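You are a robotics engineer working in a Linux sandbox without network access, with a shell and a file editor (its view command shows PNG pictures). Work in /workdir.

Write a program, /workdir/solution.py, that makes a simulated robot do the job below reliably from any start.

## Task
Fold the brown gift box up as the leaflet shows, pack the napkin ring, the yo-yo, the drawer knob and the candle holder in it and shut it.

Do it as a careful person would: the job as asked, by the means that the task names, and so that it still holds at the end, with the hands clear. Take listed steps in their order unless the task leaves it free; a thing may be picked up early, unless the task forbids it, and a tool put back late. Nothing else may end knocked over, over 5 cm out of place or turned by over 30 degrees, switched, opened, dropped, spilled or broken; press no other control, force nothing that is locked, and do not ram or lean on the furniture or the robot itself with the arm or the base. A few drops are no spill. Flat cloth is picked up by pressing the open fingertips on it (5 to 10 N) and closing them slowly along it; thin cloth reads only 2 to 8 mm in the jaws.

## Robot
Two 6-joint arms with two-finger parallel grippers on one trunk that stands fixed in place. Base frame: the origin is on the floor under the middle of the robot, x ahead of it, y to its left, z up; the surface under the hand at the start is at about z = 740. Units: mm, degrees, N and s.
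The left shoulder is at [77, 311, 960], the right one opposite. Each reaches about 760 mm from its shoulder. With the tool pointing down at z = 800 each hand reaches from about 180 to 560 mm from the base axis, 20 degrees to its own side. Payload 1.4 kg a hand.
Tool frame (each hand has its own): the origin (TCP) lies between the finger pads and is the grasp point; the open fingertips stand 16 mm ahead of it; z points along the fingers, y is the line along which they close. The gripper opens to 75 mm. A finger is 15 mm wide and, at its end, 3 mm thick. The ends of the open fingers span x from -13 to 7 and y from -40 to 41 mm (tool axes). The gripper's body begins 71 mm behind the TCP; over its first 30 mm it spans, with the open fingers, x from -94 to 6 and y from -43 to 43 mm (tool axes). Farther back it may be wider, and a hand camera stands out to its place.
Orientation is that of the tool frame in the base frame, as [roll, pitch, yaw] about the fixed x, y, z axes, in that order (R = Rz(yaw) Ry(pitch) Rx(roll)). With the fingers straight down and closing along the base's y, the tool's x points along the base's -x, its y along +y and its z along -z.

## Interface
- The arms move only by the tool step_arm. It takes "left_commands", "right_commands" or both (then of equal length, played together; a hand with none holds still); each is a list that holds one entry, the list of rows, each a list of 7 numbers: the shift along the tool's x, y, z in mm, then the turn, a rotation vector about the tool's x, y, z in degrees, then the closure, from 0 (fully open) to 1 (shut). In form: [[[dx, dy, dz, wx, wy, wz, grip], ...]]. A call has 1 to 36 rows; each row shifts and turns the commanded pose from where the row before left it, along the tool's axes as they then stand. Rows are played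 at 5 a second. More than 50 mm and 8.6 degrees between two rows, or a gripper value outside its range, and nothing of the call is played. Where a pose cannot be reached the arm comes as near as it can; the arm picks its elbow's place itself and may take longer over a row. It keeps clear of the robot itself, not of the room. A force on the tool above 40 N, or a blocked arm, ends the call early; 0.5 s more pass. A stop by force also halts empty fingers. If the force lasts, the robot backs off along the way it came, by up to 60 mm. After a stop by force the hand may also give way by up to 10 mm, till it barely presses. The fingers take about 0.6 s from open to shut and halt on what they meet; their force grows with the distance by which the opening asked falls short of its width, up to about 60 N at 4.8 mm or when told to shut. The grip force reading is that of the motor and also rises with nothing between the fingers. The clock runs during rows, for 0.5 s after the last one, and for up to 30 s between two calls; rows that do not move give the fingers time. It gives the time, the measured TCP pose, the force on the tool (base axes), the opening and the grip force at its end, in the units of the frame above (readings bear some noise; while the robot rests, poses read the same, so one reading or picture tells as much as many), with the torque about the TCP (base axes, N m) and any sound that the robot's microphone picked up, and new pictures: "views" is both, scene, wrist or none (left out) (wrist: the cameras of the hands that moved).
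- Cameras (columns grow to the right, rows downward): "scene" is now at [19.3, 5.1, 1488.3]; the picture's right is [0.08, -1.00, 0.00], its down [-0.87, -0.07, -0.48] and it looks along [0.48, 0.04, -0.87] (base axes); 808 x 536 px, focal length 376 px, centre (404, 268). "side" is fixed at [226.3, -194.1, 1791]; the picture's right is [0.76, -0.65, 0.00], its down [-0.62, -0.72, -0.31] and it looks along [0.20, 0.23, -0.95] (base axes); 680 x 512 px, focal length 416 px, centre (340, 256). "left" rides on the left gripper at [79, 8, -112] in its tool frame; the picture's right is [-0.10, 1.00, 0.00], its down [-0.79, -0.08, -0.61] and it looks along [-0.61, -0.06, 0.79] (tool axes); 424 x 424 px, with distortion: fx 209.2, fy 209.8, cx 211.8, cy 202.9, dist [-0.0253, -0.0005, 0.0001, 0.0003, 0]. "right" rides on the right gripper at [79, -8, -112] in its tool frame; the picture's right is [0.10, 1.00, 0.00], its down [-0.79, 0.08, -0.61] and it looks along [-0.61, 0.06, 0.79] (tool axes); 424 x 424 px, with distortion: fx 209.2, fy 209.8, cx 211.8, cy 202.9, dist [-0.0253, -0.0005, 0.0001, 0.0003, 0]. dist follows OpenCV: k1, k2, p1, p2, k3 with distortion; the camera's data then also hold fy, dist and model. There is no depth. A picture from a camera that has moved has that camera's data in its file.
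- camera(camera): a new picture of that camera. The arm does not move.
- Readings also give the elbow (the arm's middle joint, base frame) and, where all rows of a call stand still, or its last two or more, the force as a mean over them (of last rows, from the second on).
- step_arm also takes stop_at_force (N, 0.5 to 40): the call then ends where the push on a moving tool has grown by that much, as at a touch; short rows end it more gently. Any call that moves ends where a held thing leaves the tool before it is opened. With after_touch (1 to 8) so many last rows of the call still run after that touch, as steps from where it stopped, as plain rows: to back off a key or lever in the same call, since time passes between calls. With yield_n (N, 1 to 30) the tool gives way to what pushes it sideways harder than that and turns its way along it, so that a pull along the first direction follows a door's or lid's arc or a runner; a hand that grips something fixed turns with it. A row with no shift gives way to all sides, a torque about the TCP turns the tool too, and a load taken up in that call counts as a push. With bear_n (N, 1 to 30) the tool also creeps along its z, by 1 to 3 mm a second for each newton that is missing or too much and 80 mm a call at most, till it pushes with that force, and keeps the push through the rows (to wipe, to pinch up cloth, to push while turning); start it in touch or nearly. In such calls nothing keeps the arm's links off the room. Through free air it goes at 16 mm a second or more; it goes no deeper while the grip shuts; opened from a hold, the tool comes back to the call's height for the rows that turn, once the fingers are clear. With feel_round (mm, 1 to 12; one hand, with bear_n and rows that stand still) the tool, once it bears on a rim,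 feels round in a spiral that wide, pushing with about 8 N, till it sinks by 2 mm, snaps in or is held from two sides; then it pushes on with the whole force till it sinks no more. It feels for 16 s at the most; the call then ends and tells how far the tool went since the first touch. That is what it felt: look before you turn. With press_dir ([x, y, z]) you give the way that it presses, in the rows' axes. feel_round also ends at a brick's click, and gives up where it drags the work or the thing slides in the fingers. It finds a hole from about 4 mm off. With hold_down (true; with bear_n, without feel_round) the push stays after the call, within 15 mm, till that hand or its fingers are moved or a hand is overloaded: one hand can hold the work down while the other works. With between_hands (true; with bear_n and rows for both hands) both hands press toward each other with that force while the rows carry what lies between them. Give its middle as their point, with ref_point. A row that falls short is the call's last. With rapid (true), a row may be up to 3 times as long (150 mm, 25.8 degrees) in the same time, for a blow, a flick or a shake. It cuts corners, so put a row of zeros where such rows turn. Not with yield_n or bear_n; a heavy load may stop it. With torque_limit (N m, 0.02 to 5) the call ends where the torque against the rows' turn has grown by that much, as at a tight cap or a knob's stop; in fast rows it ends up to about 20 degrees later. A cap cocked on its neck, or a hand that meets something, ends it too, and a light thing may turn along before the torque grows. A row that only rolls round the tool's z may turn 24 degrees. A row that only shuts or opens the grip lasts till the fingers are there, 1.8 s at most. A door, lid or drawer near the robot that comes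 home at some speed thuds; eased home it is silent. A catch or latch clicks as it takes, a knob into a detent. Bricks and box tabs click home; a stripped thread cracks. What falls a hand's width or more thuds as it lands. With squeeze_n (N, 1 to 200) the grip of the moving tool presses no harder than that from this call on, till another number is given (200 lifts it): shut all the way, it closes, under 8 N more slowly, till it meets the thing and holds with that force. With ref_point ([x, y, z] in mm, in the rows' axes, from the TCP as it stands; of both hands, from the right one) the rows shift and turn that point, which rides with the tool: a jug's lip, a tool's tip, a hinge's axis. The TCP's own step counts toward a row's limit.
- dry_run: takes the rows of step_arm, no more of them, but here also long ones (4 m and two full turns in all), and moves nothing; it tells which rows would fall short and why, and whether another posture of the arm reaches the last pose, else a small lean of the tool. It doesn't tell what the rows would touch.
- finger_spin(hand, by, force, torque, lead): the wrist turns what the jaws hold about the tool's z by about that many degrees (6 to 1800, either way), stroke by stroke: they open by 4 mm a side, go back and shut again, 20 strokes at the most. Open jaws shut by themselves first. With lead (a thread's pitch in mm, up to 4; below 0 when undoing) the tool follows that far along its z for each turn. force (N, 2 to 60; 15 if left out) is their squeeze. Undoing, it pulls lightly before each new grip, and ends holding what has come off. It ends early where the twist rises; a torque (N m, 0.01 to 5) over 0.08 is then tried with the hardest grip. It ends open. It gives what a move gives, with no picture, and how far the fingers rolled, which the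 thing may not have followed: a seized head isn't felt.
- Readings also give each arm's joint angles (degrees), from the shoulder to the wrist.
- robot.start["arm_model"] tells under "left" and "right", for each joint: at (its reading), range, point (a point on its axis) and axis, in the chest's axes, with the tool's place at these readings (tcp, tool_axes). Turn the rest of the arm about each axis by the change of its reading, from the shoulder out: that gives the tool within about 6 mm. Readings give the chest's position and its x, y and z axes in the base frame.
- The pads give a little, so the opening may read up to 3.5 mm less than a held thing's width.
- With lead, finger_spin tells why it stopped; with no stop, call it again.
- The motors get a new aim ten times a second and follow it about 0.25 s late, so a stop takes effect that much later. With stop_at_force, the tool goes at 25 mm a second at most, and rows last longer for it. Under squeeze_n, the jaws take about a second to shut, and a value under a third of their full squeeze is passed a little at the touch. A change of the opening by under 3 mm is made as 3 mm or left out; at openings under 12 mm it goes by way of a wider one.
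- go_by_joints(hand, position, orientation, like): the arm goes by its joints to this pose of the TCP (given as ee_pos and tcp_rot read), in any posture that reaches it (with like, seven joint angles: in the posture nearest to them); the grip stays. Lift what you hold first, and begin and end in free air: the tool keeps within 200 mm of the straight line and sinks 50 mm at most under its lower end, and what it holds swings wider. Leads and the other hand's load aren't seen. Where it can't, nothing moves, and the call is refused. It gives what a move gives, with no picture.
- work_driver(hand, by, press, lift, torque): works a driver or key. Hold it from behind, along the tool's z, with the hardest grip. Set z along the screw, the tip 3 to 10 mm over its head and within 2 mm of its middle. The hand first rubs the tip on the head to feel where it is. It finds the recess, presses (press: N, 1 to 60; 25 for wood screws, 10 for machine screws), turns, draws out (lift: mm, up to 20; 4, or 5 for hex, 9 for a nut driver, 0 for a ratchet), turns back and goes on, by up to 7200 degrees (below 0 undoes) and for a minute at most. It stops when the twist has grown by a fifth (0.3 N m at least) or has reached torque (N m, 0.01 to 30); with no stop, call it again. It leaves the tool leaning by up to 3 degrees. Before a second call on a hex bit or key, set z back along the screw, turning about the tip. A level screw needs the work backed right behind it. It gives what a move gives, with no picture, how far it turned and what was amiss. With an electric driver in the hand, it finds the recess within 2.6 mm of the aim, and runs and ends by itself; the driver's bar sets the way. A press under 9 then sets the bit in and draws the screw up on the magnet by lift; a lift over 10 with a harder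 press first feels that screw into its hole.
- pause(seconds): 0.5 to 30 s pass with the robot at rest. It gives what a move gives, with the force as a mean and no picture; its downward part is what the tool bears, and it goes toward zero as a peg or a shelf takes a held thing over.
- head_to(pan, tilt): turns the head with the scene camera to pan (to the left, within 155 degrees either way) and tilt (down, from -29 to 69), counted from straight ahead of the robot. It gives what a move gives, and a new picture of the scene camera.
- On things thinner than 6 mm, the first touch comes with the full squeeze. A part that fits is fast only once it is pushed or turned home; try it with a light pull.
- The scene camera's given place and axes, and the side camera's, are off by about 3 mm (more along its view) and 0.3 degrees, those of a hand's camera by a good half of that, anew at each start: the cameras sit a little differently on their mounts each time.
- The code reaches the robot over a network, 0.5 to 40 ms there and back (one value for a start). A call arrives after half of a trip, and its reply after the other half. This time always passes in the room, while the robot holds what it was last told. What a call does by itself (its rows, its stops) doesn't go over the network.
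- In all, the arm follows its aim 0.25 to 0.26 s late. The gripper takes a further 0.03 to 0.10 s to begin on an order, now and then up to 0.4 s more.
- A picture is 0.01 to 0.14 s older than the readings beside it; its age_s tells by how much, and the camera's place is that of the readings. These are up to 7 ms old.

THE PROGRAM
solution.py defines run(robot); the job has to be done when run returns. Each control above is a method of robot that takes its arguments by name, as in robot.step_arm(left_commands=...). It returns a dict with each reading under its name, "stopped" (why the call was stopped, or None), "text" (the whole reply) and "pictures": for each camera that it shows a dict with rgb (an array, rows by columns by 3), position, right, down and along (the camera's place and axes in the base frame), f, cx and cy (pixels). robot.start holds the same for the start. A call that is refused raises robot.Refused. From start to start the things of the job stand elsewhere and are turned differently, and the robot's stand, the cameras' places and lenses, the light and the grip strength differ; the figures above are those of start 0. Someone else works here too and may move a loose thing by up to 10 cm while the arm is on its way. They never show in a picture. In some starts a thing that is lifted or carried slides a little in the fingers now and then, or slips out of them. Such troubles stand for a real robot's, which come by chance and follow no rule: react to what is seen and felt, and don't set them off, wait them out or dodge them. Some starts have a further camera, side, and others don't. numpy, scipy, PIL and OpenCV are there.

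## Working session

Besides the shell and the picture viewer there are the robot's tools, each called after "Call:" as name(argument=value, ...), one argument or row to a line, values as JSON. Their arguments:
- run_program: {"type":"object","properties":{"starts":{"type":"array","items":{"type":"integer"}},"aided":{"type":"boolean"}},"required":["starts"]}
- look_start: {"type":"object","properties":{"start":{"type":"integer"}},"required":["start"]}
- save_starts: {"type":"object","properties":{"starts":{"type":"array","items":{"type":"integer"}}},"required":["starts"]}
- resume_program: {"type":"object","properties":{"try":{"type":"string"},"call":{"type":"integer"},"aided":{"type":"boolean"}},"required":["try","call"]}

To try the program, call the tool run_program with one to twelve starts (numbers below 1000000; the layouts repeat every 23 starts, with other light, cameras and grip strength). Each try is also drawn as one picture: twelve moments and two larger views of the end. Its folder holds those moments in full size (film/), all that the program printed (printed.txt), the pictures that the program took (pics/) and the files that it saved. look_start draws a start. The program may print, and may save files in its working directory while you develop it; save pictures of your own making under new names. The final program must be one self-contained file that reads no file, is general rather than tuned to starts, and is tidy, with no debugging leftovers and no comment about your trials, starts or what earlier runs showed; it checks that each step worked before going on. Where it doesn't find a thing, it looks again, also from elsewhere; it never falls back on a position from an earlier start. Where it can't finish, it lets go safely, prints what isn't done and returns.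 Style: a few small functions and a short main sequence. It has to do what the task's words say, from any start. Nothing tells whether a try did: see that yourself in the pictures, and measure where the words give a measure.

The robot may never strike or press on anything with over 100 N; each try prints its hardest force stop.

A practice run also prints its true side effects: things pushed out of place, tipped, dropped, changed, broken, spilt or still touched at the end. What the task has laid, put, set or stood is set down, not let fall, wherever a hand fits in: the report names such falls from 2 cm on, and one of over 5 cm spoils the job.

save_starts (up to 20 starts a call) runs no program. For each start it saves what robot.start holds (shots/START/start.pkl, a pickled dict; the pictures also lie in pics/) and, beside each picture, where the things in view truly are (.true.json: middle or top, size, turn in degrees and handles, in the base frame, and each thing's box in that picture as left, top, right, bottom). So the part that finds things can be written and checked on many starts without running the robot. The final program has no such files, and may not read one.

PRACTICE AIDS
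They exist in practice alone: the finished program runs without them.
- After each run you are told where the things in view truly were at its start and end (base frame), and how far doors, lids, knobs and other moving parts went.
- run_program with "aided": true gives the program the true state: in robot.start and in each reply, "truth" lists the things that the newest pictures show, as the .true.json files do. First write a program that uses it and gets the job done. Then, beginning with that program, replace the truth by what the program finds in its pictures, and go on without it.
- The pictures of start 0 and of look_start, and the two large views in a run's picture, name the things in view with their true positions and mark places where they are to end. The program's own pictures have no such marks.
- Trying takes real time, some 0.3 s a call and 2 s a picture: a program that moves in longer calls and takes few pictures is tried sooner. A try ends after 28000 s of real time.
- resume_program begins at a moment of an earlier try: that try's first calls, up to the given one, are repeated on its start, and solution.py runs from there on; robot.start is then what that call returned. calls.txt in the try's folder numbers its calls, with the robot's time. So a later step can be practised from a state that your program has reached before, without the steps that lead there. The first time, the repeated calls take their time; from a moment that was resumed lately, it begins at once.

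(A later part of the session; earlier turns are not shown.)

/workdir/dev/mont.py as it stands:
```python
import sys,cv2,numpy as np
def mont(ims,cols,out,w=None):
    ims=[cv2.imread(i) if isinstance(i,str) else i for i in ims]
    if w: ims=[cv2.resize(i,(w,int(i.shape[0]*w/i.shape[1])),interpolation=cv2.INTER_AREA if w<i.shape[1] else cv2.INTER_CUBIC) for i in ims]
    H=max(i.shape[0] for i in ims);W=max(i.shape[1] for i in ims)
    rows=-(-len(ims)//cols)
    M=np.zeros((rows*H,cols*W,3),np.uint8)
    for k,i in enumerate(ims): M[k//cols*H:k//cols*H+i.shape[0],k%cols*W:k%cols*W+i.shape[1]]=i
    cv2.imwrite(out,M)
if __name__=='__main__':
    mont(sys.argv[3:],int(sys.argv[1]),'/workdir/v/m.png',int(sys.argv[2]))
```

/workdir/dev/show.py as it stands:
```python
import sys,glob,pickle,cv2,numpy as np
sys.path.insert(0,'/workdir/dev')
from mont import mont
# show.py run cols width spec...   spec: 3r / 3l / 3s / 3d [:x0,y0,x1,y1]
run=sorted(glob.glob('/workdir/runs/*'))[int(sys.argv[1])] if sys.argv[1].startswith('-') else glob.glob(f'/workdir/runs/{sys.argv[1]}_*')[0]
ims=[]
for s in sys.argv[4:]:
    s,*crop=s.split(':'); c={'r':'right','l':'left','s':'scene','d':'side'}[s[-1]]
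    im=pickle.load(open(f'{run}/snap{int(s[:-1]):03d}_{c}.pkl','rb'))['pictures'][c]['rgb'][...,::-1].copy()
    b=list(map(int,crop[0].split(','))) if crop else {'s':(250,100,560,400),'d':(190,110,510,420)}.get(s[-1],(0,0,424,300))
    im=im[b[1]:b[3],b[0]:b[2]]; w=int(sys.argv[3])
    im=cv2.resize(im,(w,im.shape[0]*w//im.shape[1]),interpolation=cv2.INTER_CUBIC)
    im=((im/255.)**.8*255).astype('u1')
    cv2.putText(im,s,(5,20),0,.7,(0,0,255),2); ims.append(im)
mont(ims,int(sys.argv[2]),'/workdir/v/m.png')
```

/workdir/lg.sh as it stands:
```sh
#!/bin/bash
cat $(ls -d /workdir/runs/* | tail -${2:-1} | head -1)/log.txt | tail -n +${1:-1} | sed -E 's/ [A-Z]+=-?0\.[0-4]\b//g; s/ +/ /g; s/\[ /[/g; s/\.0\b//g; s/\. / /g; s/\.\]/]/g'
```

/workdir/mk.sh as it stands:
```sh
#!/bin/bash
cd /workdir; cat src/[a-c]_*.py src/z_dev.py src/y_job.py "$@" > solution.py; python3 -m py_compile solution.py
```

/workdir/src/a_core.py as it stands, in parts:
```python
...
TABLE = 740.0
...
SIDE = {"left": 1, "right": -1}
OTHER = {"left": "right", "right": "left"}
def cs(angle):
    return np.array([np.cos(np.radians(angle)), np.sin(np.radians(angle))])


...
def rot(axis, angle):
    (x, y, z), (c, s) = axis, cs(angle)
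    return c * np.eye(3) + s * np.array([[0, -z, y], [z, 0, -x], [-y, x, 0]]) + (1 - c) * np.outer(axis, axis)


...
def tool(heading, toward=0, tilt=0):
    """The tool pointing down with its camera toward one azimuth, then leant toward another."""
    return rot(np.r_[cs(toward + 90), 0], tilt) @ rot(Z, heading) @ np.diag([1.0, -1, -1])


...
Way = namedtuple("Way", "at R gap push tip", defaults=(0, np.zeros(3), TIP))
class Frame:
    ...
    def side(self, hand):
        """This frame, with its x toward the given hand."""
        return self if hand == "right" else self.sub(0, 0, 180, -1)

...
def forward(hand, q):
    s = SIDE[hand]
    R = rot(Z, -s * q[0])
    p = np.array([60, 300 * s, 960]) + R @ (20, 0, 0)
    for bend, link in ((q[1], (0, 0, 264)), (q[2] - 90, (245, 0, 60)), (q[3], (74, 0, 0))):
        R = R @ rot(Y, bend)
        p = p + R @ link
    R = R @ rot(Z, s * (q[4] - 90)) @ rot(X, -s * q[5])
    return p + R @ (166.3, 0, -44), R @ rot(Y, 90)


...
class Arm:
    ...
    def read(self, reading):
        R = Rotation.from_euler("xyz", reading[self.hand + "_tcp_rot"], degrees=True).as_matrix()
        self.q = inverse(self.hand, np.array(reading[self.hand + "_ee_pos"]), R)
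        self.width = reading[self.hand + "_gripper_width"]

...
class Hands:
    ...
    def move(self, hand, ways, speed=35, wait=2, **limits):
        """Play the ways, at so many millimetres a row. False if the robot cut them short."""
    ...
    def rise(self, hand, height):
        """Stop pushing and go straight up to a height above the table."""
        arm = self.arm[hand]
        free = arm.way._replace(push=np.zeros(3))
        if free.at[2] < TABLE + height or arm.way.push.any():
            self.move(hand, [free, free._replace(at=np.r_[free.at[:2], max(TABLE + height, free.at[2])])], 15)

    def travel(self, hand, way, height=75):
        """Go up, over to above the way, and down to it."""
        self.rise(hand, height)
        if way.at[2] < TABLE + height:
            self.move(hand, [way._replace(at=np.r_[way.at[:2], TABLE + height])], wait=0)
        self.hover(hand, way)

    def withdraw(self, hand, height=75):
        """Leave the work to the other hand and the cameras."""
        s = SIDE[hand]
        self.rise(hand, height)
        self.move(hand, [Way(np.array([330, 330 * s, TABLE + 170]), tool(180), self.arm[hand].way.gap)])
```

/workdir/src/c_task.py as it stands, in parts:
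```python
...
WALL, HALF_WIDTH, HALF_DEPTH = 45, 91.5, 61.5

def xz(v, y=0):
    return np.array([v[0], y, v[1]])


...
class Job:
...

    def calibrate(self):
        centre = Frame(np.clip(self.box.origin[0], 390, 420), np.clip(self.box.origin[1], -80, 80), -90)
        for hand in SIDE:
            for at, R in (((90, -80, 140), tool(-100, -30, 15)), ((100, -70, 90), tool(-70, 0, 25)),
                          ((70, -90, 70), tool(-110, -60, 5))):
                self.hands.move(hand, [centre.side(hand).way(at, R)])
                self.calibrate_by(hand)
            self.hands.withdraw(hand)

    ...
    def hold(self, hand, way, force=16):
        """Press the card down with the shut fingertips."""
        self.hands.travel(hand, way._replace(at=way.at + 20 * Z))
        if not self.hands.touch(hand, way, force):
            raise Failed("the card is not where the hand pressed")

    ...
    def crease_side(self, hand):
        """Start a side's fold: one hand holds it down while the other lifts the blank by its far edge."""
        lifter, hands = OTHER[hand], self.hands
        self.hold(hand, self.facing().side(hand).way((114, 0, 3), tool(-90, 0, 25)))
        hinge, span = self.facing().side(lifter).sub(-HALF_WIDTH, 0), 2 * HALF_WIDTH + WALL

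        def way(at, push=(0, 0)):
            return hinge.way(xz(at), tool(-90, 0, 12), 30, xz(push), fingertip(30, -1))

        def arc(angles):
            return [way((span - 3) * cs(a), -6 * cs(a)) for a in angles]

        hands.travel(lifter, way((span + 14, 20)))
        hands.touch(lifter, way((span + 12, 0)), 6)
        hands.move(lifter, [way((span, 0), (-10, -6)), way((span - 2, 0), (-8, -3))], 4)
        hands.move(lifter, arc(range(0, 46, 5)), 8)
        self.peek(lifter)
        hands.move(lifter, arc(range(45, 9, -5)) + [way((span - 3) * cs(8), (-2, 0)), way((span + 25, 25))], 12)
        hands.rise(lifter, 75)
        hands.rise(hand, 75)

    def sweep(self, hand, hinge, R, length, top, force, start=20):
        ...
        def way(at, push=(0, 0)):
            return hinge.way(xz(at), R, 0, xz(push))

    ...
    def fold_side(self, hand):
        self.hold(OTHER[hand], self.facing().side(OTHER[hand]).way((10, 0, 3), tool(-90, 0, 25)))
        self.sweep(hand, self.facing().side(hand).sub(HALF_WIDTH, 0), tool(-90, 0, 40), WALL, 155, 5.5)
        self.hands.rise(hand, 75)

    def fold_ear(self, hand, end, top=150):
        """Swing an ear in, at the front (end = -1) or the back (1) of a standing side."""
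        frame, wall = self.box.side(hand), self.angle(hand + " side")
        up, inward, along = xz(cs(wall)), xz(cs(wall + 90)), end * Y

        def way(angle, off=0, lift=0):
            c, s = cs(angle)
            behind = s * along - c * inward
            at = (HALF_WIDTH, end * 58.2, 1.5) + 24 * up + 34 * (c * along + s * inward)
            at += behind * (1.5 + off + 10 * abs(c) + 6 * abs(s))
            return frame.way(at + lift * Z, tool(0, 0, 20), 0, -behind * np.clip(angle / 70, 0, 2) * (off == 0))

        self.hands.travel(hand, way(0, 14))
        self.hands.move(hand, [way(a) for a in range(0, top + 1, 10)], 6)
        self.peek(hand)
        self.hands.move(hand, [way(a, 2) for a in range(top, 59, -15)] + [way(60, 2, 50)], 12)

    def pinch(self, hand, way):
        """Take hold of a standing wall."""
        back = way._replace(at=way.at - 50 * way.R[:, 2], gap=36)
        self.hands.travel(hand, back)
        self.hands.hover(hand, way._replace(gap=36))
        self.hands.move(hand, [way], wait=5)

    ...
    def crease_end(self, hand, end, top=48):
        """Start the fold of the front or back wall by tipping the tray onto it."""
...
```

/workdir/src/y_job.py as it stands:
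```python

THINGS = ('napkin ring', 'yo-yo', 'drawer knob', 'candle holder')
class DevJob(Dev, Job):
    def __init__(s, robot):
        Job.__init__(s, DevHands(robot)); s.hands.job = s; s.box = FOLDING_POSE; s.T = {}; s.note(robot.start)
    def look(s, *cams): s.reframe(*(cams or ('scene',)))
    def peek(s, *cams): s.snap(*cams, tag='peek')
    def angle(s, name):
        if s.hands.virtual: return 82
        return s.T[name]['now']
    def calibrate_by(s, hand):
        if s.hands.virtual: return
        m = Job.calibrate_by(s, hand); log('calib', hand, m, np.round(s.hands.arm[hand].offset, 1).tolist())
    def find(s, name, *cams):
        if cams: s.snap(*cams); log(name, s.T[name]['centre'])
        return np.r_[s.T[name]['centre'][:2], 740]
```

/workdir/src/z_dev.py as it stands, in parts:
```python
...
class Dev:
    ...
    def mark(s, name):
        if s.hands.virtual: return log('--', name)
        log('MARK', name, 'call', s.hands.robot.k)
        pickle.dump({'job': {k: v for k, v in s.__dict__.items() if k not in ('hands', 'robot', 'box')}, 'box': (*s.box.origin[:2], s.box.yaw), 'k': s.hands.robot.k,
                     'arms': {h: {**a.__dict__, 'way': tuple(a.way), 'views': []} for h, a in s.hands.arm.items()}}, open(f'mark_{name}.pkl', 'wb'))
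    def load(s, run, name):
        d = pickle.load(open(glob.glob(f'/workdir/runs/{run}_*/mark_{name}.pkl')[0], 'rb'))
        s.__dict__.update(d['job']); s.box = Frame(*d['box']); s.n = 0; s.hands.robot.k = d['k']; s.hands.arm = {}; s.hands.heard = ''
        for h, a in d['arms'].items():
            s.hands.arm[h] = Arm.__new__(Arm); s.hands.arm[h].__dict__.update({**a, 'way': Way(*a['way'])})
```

Call:
run_program(
  starts=[3],
  aided=true,
)

```text
start 3: the program crashed; ended at 240 s after 161 calls; force stops 0; side effects: gift box is still touched; picture: runs/039_start3/film.png
truly, at the start (base frame, mm): brown gift box middle [391.0, -45.0, 741.0], turned -92.0 degrees; napkin ring middle [543.0, 216.0, 754.0], turned -150.0 degrees; brown gift box inside top [393.0, -45.0, 743.0], turned -92.0 degrees; yo-yo middle [321.0, 174.0, 754.0], turned -76.0 degrees; drawer knob middle [587.0, -268.0, 753.0], turned -73.0 degrees; candle holder middle [376.0, -261.0, 753.0], turned 103.0 degrees; brown gift box left front ear middle [308.0, 71.0, 741.0], turned to -0.0 degrees (shut 90.0, open 0.0); brown gift box right front ear middle [301.0, -157.0, 741.0], turned to -0.0 degrees (shut 90.0, open 0.0); brown gift box inner wall middle [256.0, -42.0, 741.0], turned to -0.0 degrees (shut 90.0, open 0.0); brown gift box left side middle [394.0, 69.0, 741.0], turned to 0.0 degrees (shut 90.0, open 0.0); brown gift box wall top middle [281.0, -42.0, 741.0], turned to -0.0 degrees (shut 90.0, open 0.0); brown gift box right side middle [388.0, -159.0, 741.0], turned to 0.0 degrees (shut 90.0, open 0.0); brown gift box front wall middle [307.0, -43.0, 741.0], turned to -0.0 degrees (shut 90.0, open 0.0); brown gift box right back ear middle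 [472.0, -161.0, 741.0], turned to 0.0 degrees (shut 90.0, open 0.0); brown gift box left back ear middle [478.0, 66.0, 741.0], turned to 0.0 degrees (shut 90.0, open 0.0); brown gift box back wall middle [476.0, -48.0, 741.0], turned to -0.0 degrees (shut 90.0, open 0.0)
truly, at the end (base frame, mm): brown gift box middle [426.0, -1.0, 741.0], turned -94.0 degrees; napkin ring middle [449.0, 343.0, 754.0], turned -152.0 degrees; brown gift box inside top [427.0, -1.0, 743.0], turned -94.0 degrees; yo-yo middle [335.0, 345.0, 754.0], turned -79.0 degrees; drawer knob middle [560.0, -250.0, 753.0], turned 33.0 degrees; candle holder middle [333.0, -385.0, 753.0], turned 102.0 degrees; brown gift box left side middle [432.0, 93.0, 764.0], turned to 83.8 degrees (shut 90.0, open 0.0); brown gift box back wall middle [510.0, -7.0, 741.0], turned to 0.1 degrees (shut 90.0, open 0.0); brown gift box front wall middle [341.0, 5.0, 742.0], turned to 0.4 degrees (shut 90.0, open 0.0); brown gift box right side middle [417.0, -114.0, 746.0], turned to 12.3 degrees (shut 90.0, open 0.0); brown gift box wall top middle [316.0, 7.0, 742.0], turned to -0.0 degrees (shut 90.0, open 0.0); brown gift box left back ear middle [515.0, 92.0, 763.0], turned to -11.6 degrees (shut 90.0, open 0.0); brown gift box right back ear middle [501.0, -120.0, 746.0], turned to 0.4 degrees (shut 90.0, open 0.0); brown gift box left front ear middle [347.0, 105.0, 763.0], turned to -11.6 degrees (shut 90.0, open 0.0); brown gift box right front ear middle [331.0, -108.0, 746.0], turned to 0.2 degrees (shut 90.0, open 0.0); brown gift box inner wall middle [290.0, 9.0, 742.0], turned to -0.0 degrees (shut 90.0, open 0.0)
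truly, parts that move: brown gift box left front ear turns from 90 (shut) to 0 (open) degrees: -0 at the start, -28.8 to 0.2 on the way, -11.6 at the end; brown gift box right front ear turns from 90 (shut) to 0 (open) degrees: -0 at the start, -0 to 0.2 on the way, 0.2 at the end; brown gift box inner wall turns from 90 (shut) to 0 (open) degrees: -0 at the start, -0 to -0 on the way, -0 at the end; brown gift box left side turns from 90 (shut) to 0 (open) degrees: 0 at the start, 0 to 147.1 on the way, 83.8 at the end; brown gift box wall top turns from 90 (shut) to 0 (open) degrees: -0 at the start, -0 to -0 on the way, -0 at the end; brown gift box right side turns from 90 (shut) to 0 (open) degrees: 0 at the start, 0 to 39.2 on the way, 12.3 at the end; brown gift box front wall turns from 90 (shut) to 0 (open) degrees: -0 at the start, -0 to 1.7 on the way, 0.4 at the end; brown gift box right back ear turns from 90 (shut) to 0 (open) degrees: 0 at the start, 0 to 0.4 on the way, 0.4 at the end
Traceback (most recent call last):
  File "solution.py", line 649, in run
    for h in SIDE: j.fold_side(h); j.look(h)
                   ~~~~~~~~~~~^^^
  File "solution.py", line 471, in fold_side
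    self.hold(OTHER[hand], self.facing().side(OTHER[hand]).way((10, 0, 3), tool(-90, 0, 25)))
    ~~~~~~~~~^^^^^^^^^^^^^^^^^^^^^^^^^^^^^^^^^^^^^^^^^^^^^^^^^^^^^^^^^^^^^^^^^^^^^^^^^^^^^^^^
  File "solution.py", line 417, in hold
    raise Failed("the card is not where the hand pressed")
<run_path>.Failed: the card is not where the hand pressed
```

```bash
cd /workdir; ./lg.sh 15
```

```text
 #2 [391, -45, 741] -92 0 
yo-yo [321, 174, 754]
36 l move_thing<run [-216 -79 22] e [0 -1 0] F [-1 0 0] w48.6 
 #3 peek [391, -45, 741] -92 0 
46 l move_thing<run [-394 -74 23] e [-1 0 1] F [1 -1 -0] w74.9 
 #4 [391, -45, 741] -92 0 
napkin ring [543, 216, 754]
58 l move_thing<run [-265 142 23] e [2 -0 1] F [-1 -1 3] w42.3 
 #5 peek [391, -45, 741] -92 0 
68 l move_thing<run [-402 66 5] e [-6 22 -2] F [1 -4 2] w74.9 
 #6 [391, -45, 741] -92 0 
candle holder [376, -261, 753]
78 r move_thing<run [218 -7 22] e [1 1 0] F [-2 3 -1] w32.2 
 #7 peek [391, -45, 741] -92 0 
88 r move_thing<run [349 -47 5] e [-1 -1 -1] F [1 -0 1] w74.5 
 #8 [391, -45, 741] -92 0 
drawer knob [587, -268, 753]
101 r move_thing<run [216 205 21] e [0 2 -1] F [-0 1 1] w0 
 #9 peek [391, -45, 741] -92 0 
109 r move_thing<run [343 71 23] e [1 0 1] F [1 4 -1] w74.9 
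125 r touch<touch [4 -5 -1] e [4 -5 -2] F [1 -0 17] w0 
 height r 4.4 
128 r drag<run [-48 44 2] e [-10 13 -1] F [0 -1 6] w0 
 #10 [428, -2, 741] -94 0 
MARK placed call 98
143 l touch<touch [-113 -3 2] e [1 -3 1] F [0 1 19] w0 
 height l 1 
152 r touch<touch [148 -1 -3] e [-0 -1 -1] F [1 -1 9] w29.7 
 height r 7.4 
154 r crease_side<run [140 0 -0] e [5 0 -0] F [9 -2 4] w30.4 
161 r crease_side<run [81 2 152] e [13 2 -7] F [7 -3 1] w30.4 
 #11 peek [429, 20, 800] -95 40 BW=11 LLW=7 LS=39 RS=9
166 r crease_side<run [159 -0 23] e [-2 -0 -2] F [-2 3 -1] w30.1 
 #12 [427, -1, 742] -95 0 LS=13
178 r touch<touch [111 -2 5] e [-3 -2 4] F [2 1 18] w0 
 height r 5.7 
184 l touch<touch [-150 -0 -2] e [-2 -0 -0] F [-1 3 9] w29.7 
 height l 3.1 
186 l crease_side<run [-141 1 -0] e [-6 1 -0] F [-10 -4 3] w30.4 
193 l crease_side<run [-67 4 153] e [0 4 -6] F [-5 -5 -1] w30.1 
 #13 peek [424, -22, 800] -94 40 BW=11 LS=35 RS=39
198 l crease_side<run [-161 -0 24] e [1 -0 -1] F [1 4 -2] w30.1 
 #14 [426, -1, 742] -94 0 LS=16 RS=12
MARK creased call 135
211 r touch<touch [9 1 4] e [-1 1 3] F [2 1 17] w0 
 height r 4.6 
219 l sweep<fold_side [-138 -0 1] e [-8 -0 0] F [-4 3 -0] w0 
226 l sweep<fold_side [-71 -1 25] e [-9 -1 5] F [-7 -3 9] w0 
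227 l insist<sweep [-71 -1 25] e [-8 -1 5] F [-7 -2 10] w0 
228 l insist<sweep [-69 -0 23] e [-7 -0 4] F [-8 -2 12] w0 
229 l insist<sweep [-69 -0 23] e [-7 -0 4] F [-8 -2 12] w0 
 #15 peek [426, -1, 741] -94 0 LBE=-29 LFE=-29 LS=147 RS=12
233 l sweep<fold_side [-136 -0 55] e [1 -0 -0] F [0 -0 -3] w0 
 #16 [426, -1, 741] -94 0 LBE=-12 LFE=-12 LS=84 RS=12
 TEXT ['left hand out of reach, approached as far as the arm can: row 2 (row 2: the arm would meet the other arm; short by 26 mm and 0 degrees)']
237 l hover<travel [-8 -10 48] e [2 -10 25] F [0 1 2] w0 STOP
 TEXT ['left hand out of reach, approached as far as the arm can: row 1 (row 1: the arm would meet the other arm; short by 4 mm and 0 degrees)']
239 l hover<travel [-12 4 22] e [-2 4 -1] F [0 3 0] w0 STOP
 TEXT ['left hand out of reach, approached as far as the arm can: row 1 (row 1: the arm would meet the other arm; short by 12 mm and 2 degrees)']
240 l hover<travel [-11 6 21] e [-1 6 -2] F [-0 2 0] w0 STOP
 TEXT ['left hand out of reach, approached as far as the arm can: row 1 (row 1: the arm would meet the other arm; short by 28 mm and 1 degrees)']
240 l touch<touch [-11 5 23] e [-1 5 22] F [1 1 -1] w0 STOP
 height l 3.1 BAD
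```

```bash
cd /workdir; python3 dev/show.py -1 4 330 2l:130,110,290,270 3l:130,110,290,270 4l:130,110,290,270 5l:130,110,290,270 6r:130,110,290,270 7r:130,110,290,270 8r:130,110,290,270 9r:130,110,290,270
```

```text
(no output)
```

View /workdir/v/m.png

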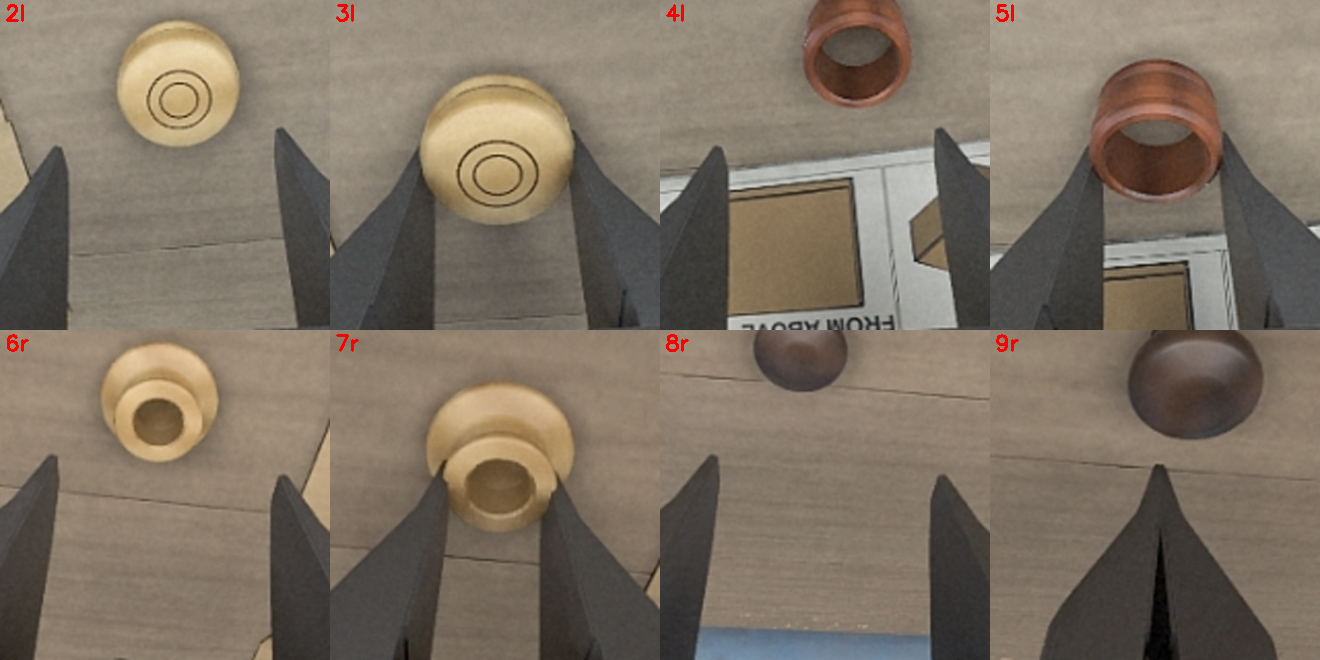

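```bash
cd /workdir; python3 - <<'E'
s=open('src/c_task.py').read()
s=s.replace("""        hands.rise(lifter, 75)
        hands.rise(hand, 75)
""","""        self.clear()
""")
s=s.replace("""        self.hands.rise(hand, 75)

    def fold_ear""","""        self.clear()

    def fold_ears(self, hand):
        self.hold(OTHER[hand], self.box.side(OTHER[hand]).way((30, 0, 3), tool(-90, 0, 25)))
        for end in (1, -1):
            self.fold_ear(hand, end)
        self.clear()

    def fold_ear""")
s=s.replace("""    def calibrate(self):""","""    def clear(self):
        \"\"\"Take both hands away, the one that holds the card last, and look.\"\"\"
        for hand in sorted(SIDE, key=lambda hand: self.hands.arm[hand].way.push.any()):
            self.hands.withdraw(hand)
        self.look()

    def calibrate(self):""")
open('src/c_task.py','w').write(s)
s=open('src/a_core.py').read()
s=s.replace("""        s = SIDE[hand]
        self.rise(hand, height)
        self.move(hand, [Way(np.array([330, 330 * s, TABLE + 170]), tool(180), self.arm[hand].way.gap)])
""","""        away = np.array([330, 330 * SIDE[hand], TABLE + 170])
        if np.linalg.norm(self.arm[hand].way.at - away) > 1:
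            self.rise(hand, height)
            self.move(hand, [Way(away, tool(180), self.arm[hand].way.gap)])
""")
open('src/a_core.py','w').write(s)
E
cat > dev/f2.py <<'E'
def run(robot):
    j = DevJob(robot); H = j.hands; j.load('039','creased'); j.clear()
    for h in SIDE: j.fold_side(h)
    j.mark('sides')
    for h in SIDE: j.fold_ears(h)
    j.mark('ears')
    j.crease_end('right',-1); j.clear()
    j.mark('frontcrease')
E
./mk.sh dev/f2.py
```

```text
(no output)
```

Call:
resume_program(
  try="039_start3",
  call=135,
  aided=true,
)

```text
start 3: the program ran to its end; ended at 418 s after 110 calls; force stops 0; side effects: none; picture: runs/040_start3/film.png
truly, at the start (base frame, mm): brown gift box middle [391.0, -45.0, 741.0], turned -92.0 degrees; napkin ring middle [543.0, 216.0, 754.0], turned -150.0 degrees; brown gift box inside top [393.0, -45.0, 743.0], turned -92.0 degrees; yo-yo middle [321.0, 174.0, 754.0], turned -76.0 degrees; drawer knob middle [587.0, -268.0, 753.0], turned -73.0 degrees; candle holder middle [376.0, -261.0, 753.0], turned 103.0 degrees; brown gift box left front ear middle [308.0, 71.0, 741.0], turned to -0.0 degrees (shut 90.0, open 0.0); brown gift box right front ear middle [301.0, -157.0, 741.0], turned to -0.0 degrees (shut 90.0, open 0.0); brown gift box inner wall middle [256.0, -42.0, 741.0], turned to -0.0 degrees (shut 90.0, open 0.0); brown gift box left side middle [394.0, 69.0, 741.0], turned to 0.0 degrees (shut 90.0, open 0.0); brown gift box wall top middle [281.0, -42.0, 741.0], turned to -0.0 degrees (shut 90.0, open 0.0); brown gift box right side middle [388.0, -159.0, 741.0], turned to 0.0 degrees (shut 90.0, open 0.0); brown gift box front wall middle [307.0, -43.0, 741.0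], turned to -0.0 degrees (shut 90.0, open 0.0); brown gift box right back ear middle [472.0, -161.0, 741.0], turned to 0.0 degrees (shut 90.0, open 0.0); brown gift box left back ear middle [478.0, 66.0, 741.0], turned to 0.0 degrees (shut 90.0, open 0.0); brown gift box back wall middle [476.0, -48.0, 741.0], turned to -0.0 degrees (shut 90.0, open 0.0)
truly, at the end (base frame, mm): brown gift box middle [433.0, 10.0, 741.0], turned -92.0 degrees; napkin ring middle [449.0, 343.0, 754.0], turned -152.0 degrees; brown gift box inside top [435.0, 10.0, 743.0], turned -92.0 degrees; yo-yo middle [335.0, 345.0, 754.0], turned -79.0 degrees; drawer knob middle [560.0, -250.0, 753.0], turned 33.0 degrees; candle holder middle [333.0, -385.0, 753.0], turned 102.0 degrees; brown gift box left front ear middle [349.0, 107.0, 764.0], turned to 1.8 degrees (shut 90.0, open 0.0); brown gift box right front ear middle [343.0, -81.0, 764.0], turned to 1.7 degrees (shut 90.0, open 0.0); brown gift box left side middle [436.0, 105.0, 764.0], turned to 81.2 degrees (shut 90.0, open 0.0); brown gift box right side middle [430.0, -84.0, 764.0], turned to 82.7 degrees (shut 90.0, open 0.0); brown gift box left back ear middle [520.0, 102.0, 764.0], turned to 0.2 degrees (shut 90.0, open 0.0); brown gift box right back ear middle [513.0, -87.0, 764.0], turned to -0.3 degrees (shut 90.0, open 0.0); brown gift box wall top middle [323.0, 14.0, 742.0], turned to 1.0 degrees (shut 90.0, open 0.0); brown gift box inner wall middle [297.0, 14.0, 742.0], turned to 1.1 degrees (shut 90.0, open 0.0); brown gift box front wall middle [349.0, 13.0, 742.0], turned to 0.0 degrees (shut 90.0, open 0.0); box leaflet middle [718.0, 308.0, 873.0], turned -82.0 degrees
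truly, parts that move: brown gift box left front ear turns from 90 (shut) to 0 (open) degrees: -0 at the start, -27.7 to 9.6 on the way, 1.8 at the end; brown gift box right front ear turns from 90 (shut) to 0 (open) degrees: -0 at the start, -27.9 to 2 on the way, 1.7 at the end; brown gift box inner wall turns from 90 (shut) to 0 (open) degrees: -0 at the start, -0 to 4.2 on the way, 1.1 at the end; brown gift box left side turns from 90 (shut) to 0 (open) degrees: 0 at the start, 0 to 146.4 on the way, 81.2 at the end; brown gift box wall top turns from 90 (shut) to 0 (open) degrees: -0 at the start, -0.2 to 10.7 on the way, 1 at the end; brown gift box right side turns from 90 (shut) to 0 (open) degrees: 0 at the start, 0 to 146.8 on the way, 82.7 at the end; brown gift box front wall turns from 90 (shut) to 0 (open) degrees: -0 at the start, -3.2 to 2.7 on the way, 0 at the end; brown gift box right back ear turns from 90 (shut) to 0 (open) degrees: 0 at the start, -27.9 to 17.5 on the way, -0.3 at the end
```

```bash
cd /workdir; ./lg.sh | grep -v 'insist\|touch<'
```

```text
 #0 [426, -1, 742] -94 0 LS=16 RS=12
 height r 4.6 
224 l sweep<fold_side [-139 1 2] e [-8 1 1] F [-4 3 -1] w0 
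231 l sweep<fold_side [-73 1 24] e [-11 1 5] F [-7 -3 8] w0 
 #1 peek [426, -1, 741] -94 0 LBE=-28 LFE=-28 LS=146 RS=12
238 l sweep<fold_side [-138 2 53] e [-1 2 -2] F [-0 -1 -3] w0 
 #2 [426, -1, 742] -94 0 LBE=-10 LFE=-10 LS=83 RS=12
 height l -0.5 
264 r sweep<fold_side [138 -4 -1] e [8 -4 -2] F [5 -3 3] w0 
271 r sweep<fold_side [66 2 26] e [4 2 6] F [6 -3 7] w0 
 #3 peek [426, -1, 741] -94 0 LBE=-10 LFE=-10 LS=83 RBE=-28 RFE=-28 RS=147
278 r sweep<fold_side [137 -1 56] e [0 -1 1] F [-1 2 -2] w0 
 #4 [425, -1, 741] -94 0 LBE=-10 LFE=-10 LS=83 RBE=-11 RFE=-11 RS=83
MARK sides call 180
 height r 5.1 
312 l fold_ear<fold_ears [-74 29 25] e [-8 -6 -3] F [2 4 -0] w0 
 #5 peek [425, -1, 741] -94 0 LFE=-10 LS=83 RBE=-11 RFE=-11 RS=83
315 l fold_ear<fold_ears [-73 91 82] e [-1 3 4] F [1 -1 -1] w0 
324 l fold_ear<fold_ears [-90 -59 25] e [-24 -24 -4] F [-4 -8 2] w0 
 #6 peek [426, -1, 742] -94 1 FW=-3 LFE=10 LS=114 RBE=-11 RFE=-11 RS=83
328 l fold_ear<fold_ears [-77 -81 79] e [-6 6 1] F [-0 -1 -2] w0 
 #7 [426, -1, 741] -94 0 LS=83 RBE=-11 RFE=-11 RS=83
 height l -0.2 
360 r fold_ear<fold_ears [92 64 33] e [25 28 4] F [2 8 -1] w0 
 #8 peek [423, -1, 742] -95 0 LS=83 RBE=18 RS=100
363 r fold_ear<fold_ears [76 87 79] e [4 0 1] F [0 -0 -1] w0 
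374 r fold_ear<fold_ears [85 -44 16] e [25 -8 -4] F [4 -5 1] w0 
 #9 peek [424, -1, 741] -95 0 LS=83 RS=120
378 r fold_ear<fold_ears [71 -85 73] e [6 2 2] F [-0 -1 -2] w0 
 #10 [422, -1, 742] -95 0 LS=83 RFE=2 RS=83
MARK ears call 226
402 r pinch<crease_end [91 -24 20] e [-2 1 2] F [-1 1 4] w2.1 
407 r crease_end<run [86 -41 46] e [-7 9 7] F [-1 4 10] w2.1 
 #11 peek [401, 7, 772] -93 18 FW=3 IW=4 LFE=2 LS=83 RFE=2 RS=83 WT=11
410 r crease_end<run [85 -2 33] e [-8 23 15] F [3 -4 7] w2.1 
412 r let_go<crease_end [85 -2 33] e [-8 23 15] F [2 -4 7] w2.1 
414 r let_go<crease_end [98 -18 62] e [-1 -1 -4] F [-0 -0 -1] w30.1 
 #12 [433, 10, 741] -92 0 LFE=2 LS=81 RFE=2 RS=83
MARK frontcrease call 245
```

```bash
cd /workdir; python3 - <<'E'
s=open('src/c_task.py').read()
i=s.index("    def fold_ear(self"); j=s.index("    def pinch(self")
s=s[:i]+'''    def fold_ear(self, hand, end, top=150):
        """Swing an ear in, at the front (end = -1) or the back (1) of a standing side."""
        frame, wall = self.box.side(hand), self.angle(hand + " side") - 3
        up, inward, along = xz(cs(wall)), xz(cs(wall + 90)), end * Y

        def way(angle, off=0, lift=0):
            (c, s), share = cs(angle), np.clip(angle / 120, 0, 1)
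            R, height, ahead = rot(Y, 28 - 25 * share) @ tool(-90, -90, 20), 11 + 10 * share, c * inward - s * along
            hull = FINGER @ R.T
            off += 1.5 + (hull[hull @ up < 46 - height] @ ahead).max()
            at = (HALF_WIDTH, end * 58.2, 1.5) + height * up + (40 - 6 * share) * (c * along + s * inward)
            return frame.way(at - off * ahead + lift * Z, R, 0, (2 * ahead + Z) * share * (lift == 0))

        self.hands.travel(hand, way(0, 14))
        for t in (40, 80, 120, top):
            self.hands.move(hand, [way(a) for a in range(t - 40, t + 1, 10)], 6)
            self.peek(hand, "scene")
        self.hands.move(hand, [way(a, 2, 1) for a in range(top, 59, -15)] + [way(60, 2, 50)], 12)

'''+s[j:]
s=s.replace('''def xz(v''','''FINGER = np.array([(x, y, -up) for up, back, half in ((0, 6, 2.5), (8, 13, 4.2), (16, 20, 6), (24, 27, 9), (32, 34, 12))
                   for x in (6, -back) for y in (half, -half)])  # the shut fingers, from their tip


def xz(v''').replace("61.5\n\n\nFINGER","61.5\nFINGER")
open('src/c_task.py','w').write(s)
E
cat > dev/f2.py <<'E'
def run(robot):
    j = DevJob(robot); H = j.hands; j.load('040','sides')
    for h in SIDE: j.fold_ears(h)
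    j.mark('ears')
E
./mk.sh dev/f2.py
```

```text
(no output)
```

Call:
resume_program(
  try="040_start3",
  call=180,
  aided=true,
)

```text
start 3: the program ran to its end; ended at 420 s after 96 calls; force stops 3, the hardest at 48 N; side effects: none; picture: runs/041_start3/film.png
truly, at the start (base frame, mm): brown gift box middle [391.0, -45.0, 741.0], turned -92.0 degrees; napkin ring middle [543.0, 216.0, 754.0], turned -150.0 degrees; brown gift box inside top [393.0, -45.0, 743.0], turned -92.0 degrees; yo-yo middle [321.0, 174.0, 754.0], turned -76.0 degrees; drawer knob middle [587.0, -268.0, 753.0], turned -73.0 degrees; candle holder middle [376.0, -261.0, 753.0], turned 103.0 degrees; brown gift box left front ear middle [308.0, 71.0, 741.0], turned to -0.0 degrees (shut 90.0, open 0.0); brown gift box right front ear middle [301.0, -157.0, 741.0], turned to -0.0 degrees (shut 90.0, open 0.0); brown gift box inner wall middle [256.0, -42.0, 741.0], turned to -0.0 degrees (shut 90.0, open 0.0); brown gift box left side middle [394.0, 69.0, 741.0], turned to 0.0 degrees (shut 90.0, open 0.0); brown gift box wall top middle [281.0, -42.0, 741.0], turned to -0.0 degrees (shut 90.0, open 0.0); brown gift box right side middle [388.0, -159.0, 741.0], turned to 0.0 degrees (shut 90.0, open 0.0); brown gift box front wall middle [307.0, -43.0, 741.0], turned to -0.0 degrees (shut 90.0, open 0.0); brown gift box right back ear middle [472.0, -161.0, 741.0], turned to 0.0 degrees (shut 90.0, open 0.0); brown gift box left back ear middle [478.0, 66.0, 741.0], turned to 0.0 degrees (shut 90.0, open 0.0); brown gift box back wall middle [476.0, -48.0, 741.0], turned to -0.0 degrees (shut 90.0, open 0.0)
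truly, at the end (base frame, mm): brown gift box middle [469.0, -28.0, 741.0], turned -90.0 degrees; napkin ring middle [449.0, 343.0, 754.0], turned -152.0 degrees; brown gift box inside top [470.0, -28.0, 743.0], turned -90.0 degrees; yo-yo middle [335.0, 345.0, 754.0], turned -79.0 degrees; drawer knob middle [560.0, -250.0, 753.0], turned 33.0 degrees; candle holder middle [333.0, -385.0, 753.0], turned 102.0 degrees; brown gift box right front ear middle [405.0, -100.0, 771.0], turned to 79.0 degrees (shut 90.0, open 0.0); brown gift box right side middle [469.0, -126.0, 763.0], turned to 73.8 degrees (shut 90.0, open 0.0); brown gift box left front ear middle [385.0, 51.0, 766.0], turned to 30.6 degrees (shut 90.0, open 0.0); brown gift box right back ear middle [553.0, -130.0, 762.0], turned to -11.1 degrees (shut 90.0, open 0.0); brown gift box left side middle [468.0, 66.0, 764.0], turned to 82.7 degrees (shut 90.0, open 0.0); brown gift box inner wall middle [333.0, -29.0, 742.0], turned to 0.1 degrees (shut 90.0, open 0.0); brown gift box wall top middle [359.0, -29.0, 742.0], turned to 0.4 degrees (shut 90.0, open 0.0); brown gift box front wall middle [384.0, -29.0, 741.0], turned to -0.0 degrees (shut 90.0, open 0.0); brown gift box left back ear middle [551.0, 71.0, 763.0], turned to -10.8 degrees (shut 90.0, open 0.0); box leaflet middle [726.0, 309.0, 873.0], turned -80.0 degrees
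truly, parts that move: brown gift box left front ear turns from 90 (shut) to 0 (open) degrees: -0 at the start, -27.7 to 59.9 on the way, 30.6 at the end; brown gift box right front ear turns from 90 (shut) to 0 (open) degrees: -0 at the start, -27.9 to 152.2 on the way, 79 at the end; brown gift box inner wall turns from 90 (shut) to 0 (open) degrees: -0 at the start, -0 to 0.1 on the way, 0.1 at the end; brown gift box left side turns from 90 (shut) to 0 (open) degrees: 0 at the start, 0 to 146.4 on the way, 82.7 at the end; brown gift box wall top turns from 90 (shut) to 0 (open) degrees: -0 at the start, -0 to 0.4 on the way, 0.4 at the end; brown gift box right side turns from 90 (shut) to 0 (open) degrees: 0 at the start, 0 to 146.8 on the way, 73.8 at the end; brown gift box front wall turns from 90 (shut) to 0 (open) degrees: -0 at the start, -0.6 to 0.9 on the way, -0 at the end; brown gift box right back ear turns from 90 (shut) to 0 (open) degrees: 0 at the start, -27.9 to 0.4 on the way, -11.1 at the end
```

```bash
cd /workdir; ./lg.sh | grep -v 'insist\|touch<'
```

```text
 height r 4.6 
308 l fold_ear<fold_ears [-92 91 1] e [-9 -8 -17] F [-2 -5 2] w0 
 #0 peek [426, 0, 741] -94 0 LBE=-11 LS=67 RBE=-11 RFE=-11 RS=83
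311 l fold_ear<fold_ears [-73 67 0] e [-11 -13 -24] F [2 6 0] w0 
 #1 peek [425, 0, 741] -94 0 LBE=-11 LS=67 RBE=-11 RFE=-11 RS=83
313 l fold_ear<fold_ears [-71 35 1] e [-14 -21 -28] F [2 4 -1] w0 
 #2 peek [425, 0, 741] -94 0 LBE=-11 LFE=-10 LS=67 RBE=-11 RFE=-11 RS=83
316 l fold_ear<fold_ears [-82 17 1] e [-16 -19 -26] F [3 4 -0] w0 
 #3 peek [425, 0, 741] -94 0 LBE=-11 LFE=-10 LS=67 RBE=-11 RFE=-11 RS=83
320 l fold_ear<fold_ears [-85 80 38] e [-12 -16 -33] F [0 -1 -2] w0 
 TEXT ['stopped in row 3 (left hand): the force on the tool passed its limit at 46 N (the readings are from after the stop); the commanded pose is now the measured one']
326 l hover<travel [-133 -129 1] e [-13 -31 2] F [-1 -1 0] w0 STOP
 TEXT ['stopped in row 4 (left hand): the force on the tool passed its limit at 48 N (the readings are from after the stop); the commanded pose is now the measured one']
328 l hover<travel [-133 -129 1] e [-13 -31 2] F [-3 -1 8] w0 STOP
331 l fold_ear<fold_ears [-92 -106 20] e [-1 -4 2] F [-1 0 -2] w0 
 #4 peek [426, 0, 742] -94 0 LBE=-11 LFE=15 LS=84 RBE=-11 RFE=-11 RS=83
334 l fold_ear<fold_ears [-70 -81 34] e [0 0 3] F [-1 -3 1] w0 
 #5 peek [434, -4, 742] -95 0 LBE=-11 LFE=54 LS=88 RBE=-11 RFE=-11 RS=83
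337 l fold_ear<fold_ears [-72 -51 39] e [-3 -0 3] F [-2 -3 0] w0 
 #6 peek [457, -12, 741] -95 0 LBE=-11 LFE=60 LS=81 RBE=-11 RFE=-11 RS=83
340 l fold_ear<fold_ears [-88 -32 33] e [-7 -1 3] F [-1 -3 1] w0 
 #7 peek [465, -25, 741] -93 0 LBE=-11 LFE=31 LS=82 RBE=-11 RFE=-11 RS=83
344 l fold_ear<fold_ears [-83 -103 75] e [-1 -4 0] F [0 -1 -2] w0 
 #8 [465, -26, 742] -92 0 LBE=-11 LFE=31 LS=83 RBE=-11 RFE=-11 RS=83
 height l -0.9 
374 r fold_ear<fold_ears [85 75 9] e [2 -24 -9] F [2 -5 0] w0 
 #9 peek [464, -26, 741] -92 0 LBE=-11 LFE=31 LS=83 RBE=-11 RS=68
377 r fold_ear<fold_ears [66 57 14] e [3 -27 -11] F [0 3 -1] w0 
 #10 peek [464, -26, 741] -92 0 LBE=-11 LFE=31 LS=83 RBE=-11 RS=68
380 r fold_ear<fold_ears [69 25 15] e [11 -31 -14] F [-3 4 -2] w0 
 #11 peek [464, -26, 741] -92 0 LBE=-11 LFE=31 LS=83 RBE=-11 RFE=-11 RS=68
382 r fold_ear<fold_ears [81 6 15] e [15 -30 -13] F [-2 4 -1] w0 
 #12 peek [464, -26, 741] -92 0 LBE=-11 LFE=31 LS=83 RBE=-11 RFE=-11 RS=68
386 r fold_ear<fold_ears [80 75 55] e [6 -21 -16] F [-0 -2 -2] w0 
 TEXT ['stopped in row 4 (right hand): the force on the tool passed its limit at 41 N (the readings are from after the stop); the commanded pose is now the measured one']
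393 r hover<travel [125 -126 4] e [6 -28 3] F [0 0 1] w0 STOP
398 r fold_ear<fold_ears [91 -88 23] e [0 13 5] F [1 -1 -1] w0 
 #13 peek [465, -27, 742] -92 0 LBE=-11 LFE=31 LS=83 RBE=-11 RFE=19 RS=85
401 r fold_ear<fold_ears [78 -74 28] e [9 7 -3] F [2 -4 0] w0 
 #14 peek [468, -28, 742] -90 0 LBE=-11 LFE=31 LS=83 RBE=-11 RFE=58 RS=93
403 r fold_ear<fold_ears [66 -29 46] e [-2 22 10] F [2 -3 1] w0 
 #15 peek [469, -28, 742] -90 0 LBE=-11 LFE=31 LS=83 RBE=-11 RFE=127 RS=75
406 r fold_ear<fold_ears [81 -11 41] e [1 21 11] F [1 -3 1] w0 
 #16 peek [469, -28, 741] -90 0 LBE=-11 LFE=31 LS=83 RBE=-11 RFE=152 RS=72
410 r fold_ear<fold_ears [78 -87 74] e [-2 12 0] F [1 -0 -2] w0 
 #17 [469, -28, 741] -90 0 LBE=-11 LFE=31 LS=83 RBE=-11 RFE=79 RS=74
MARK ears call 276
```

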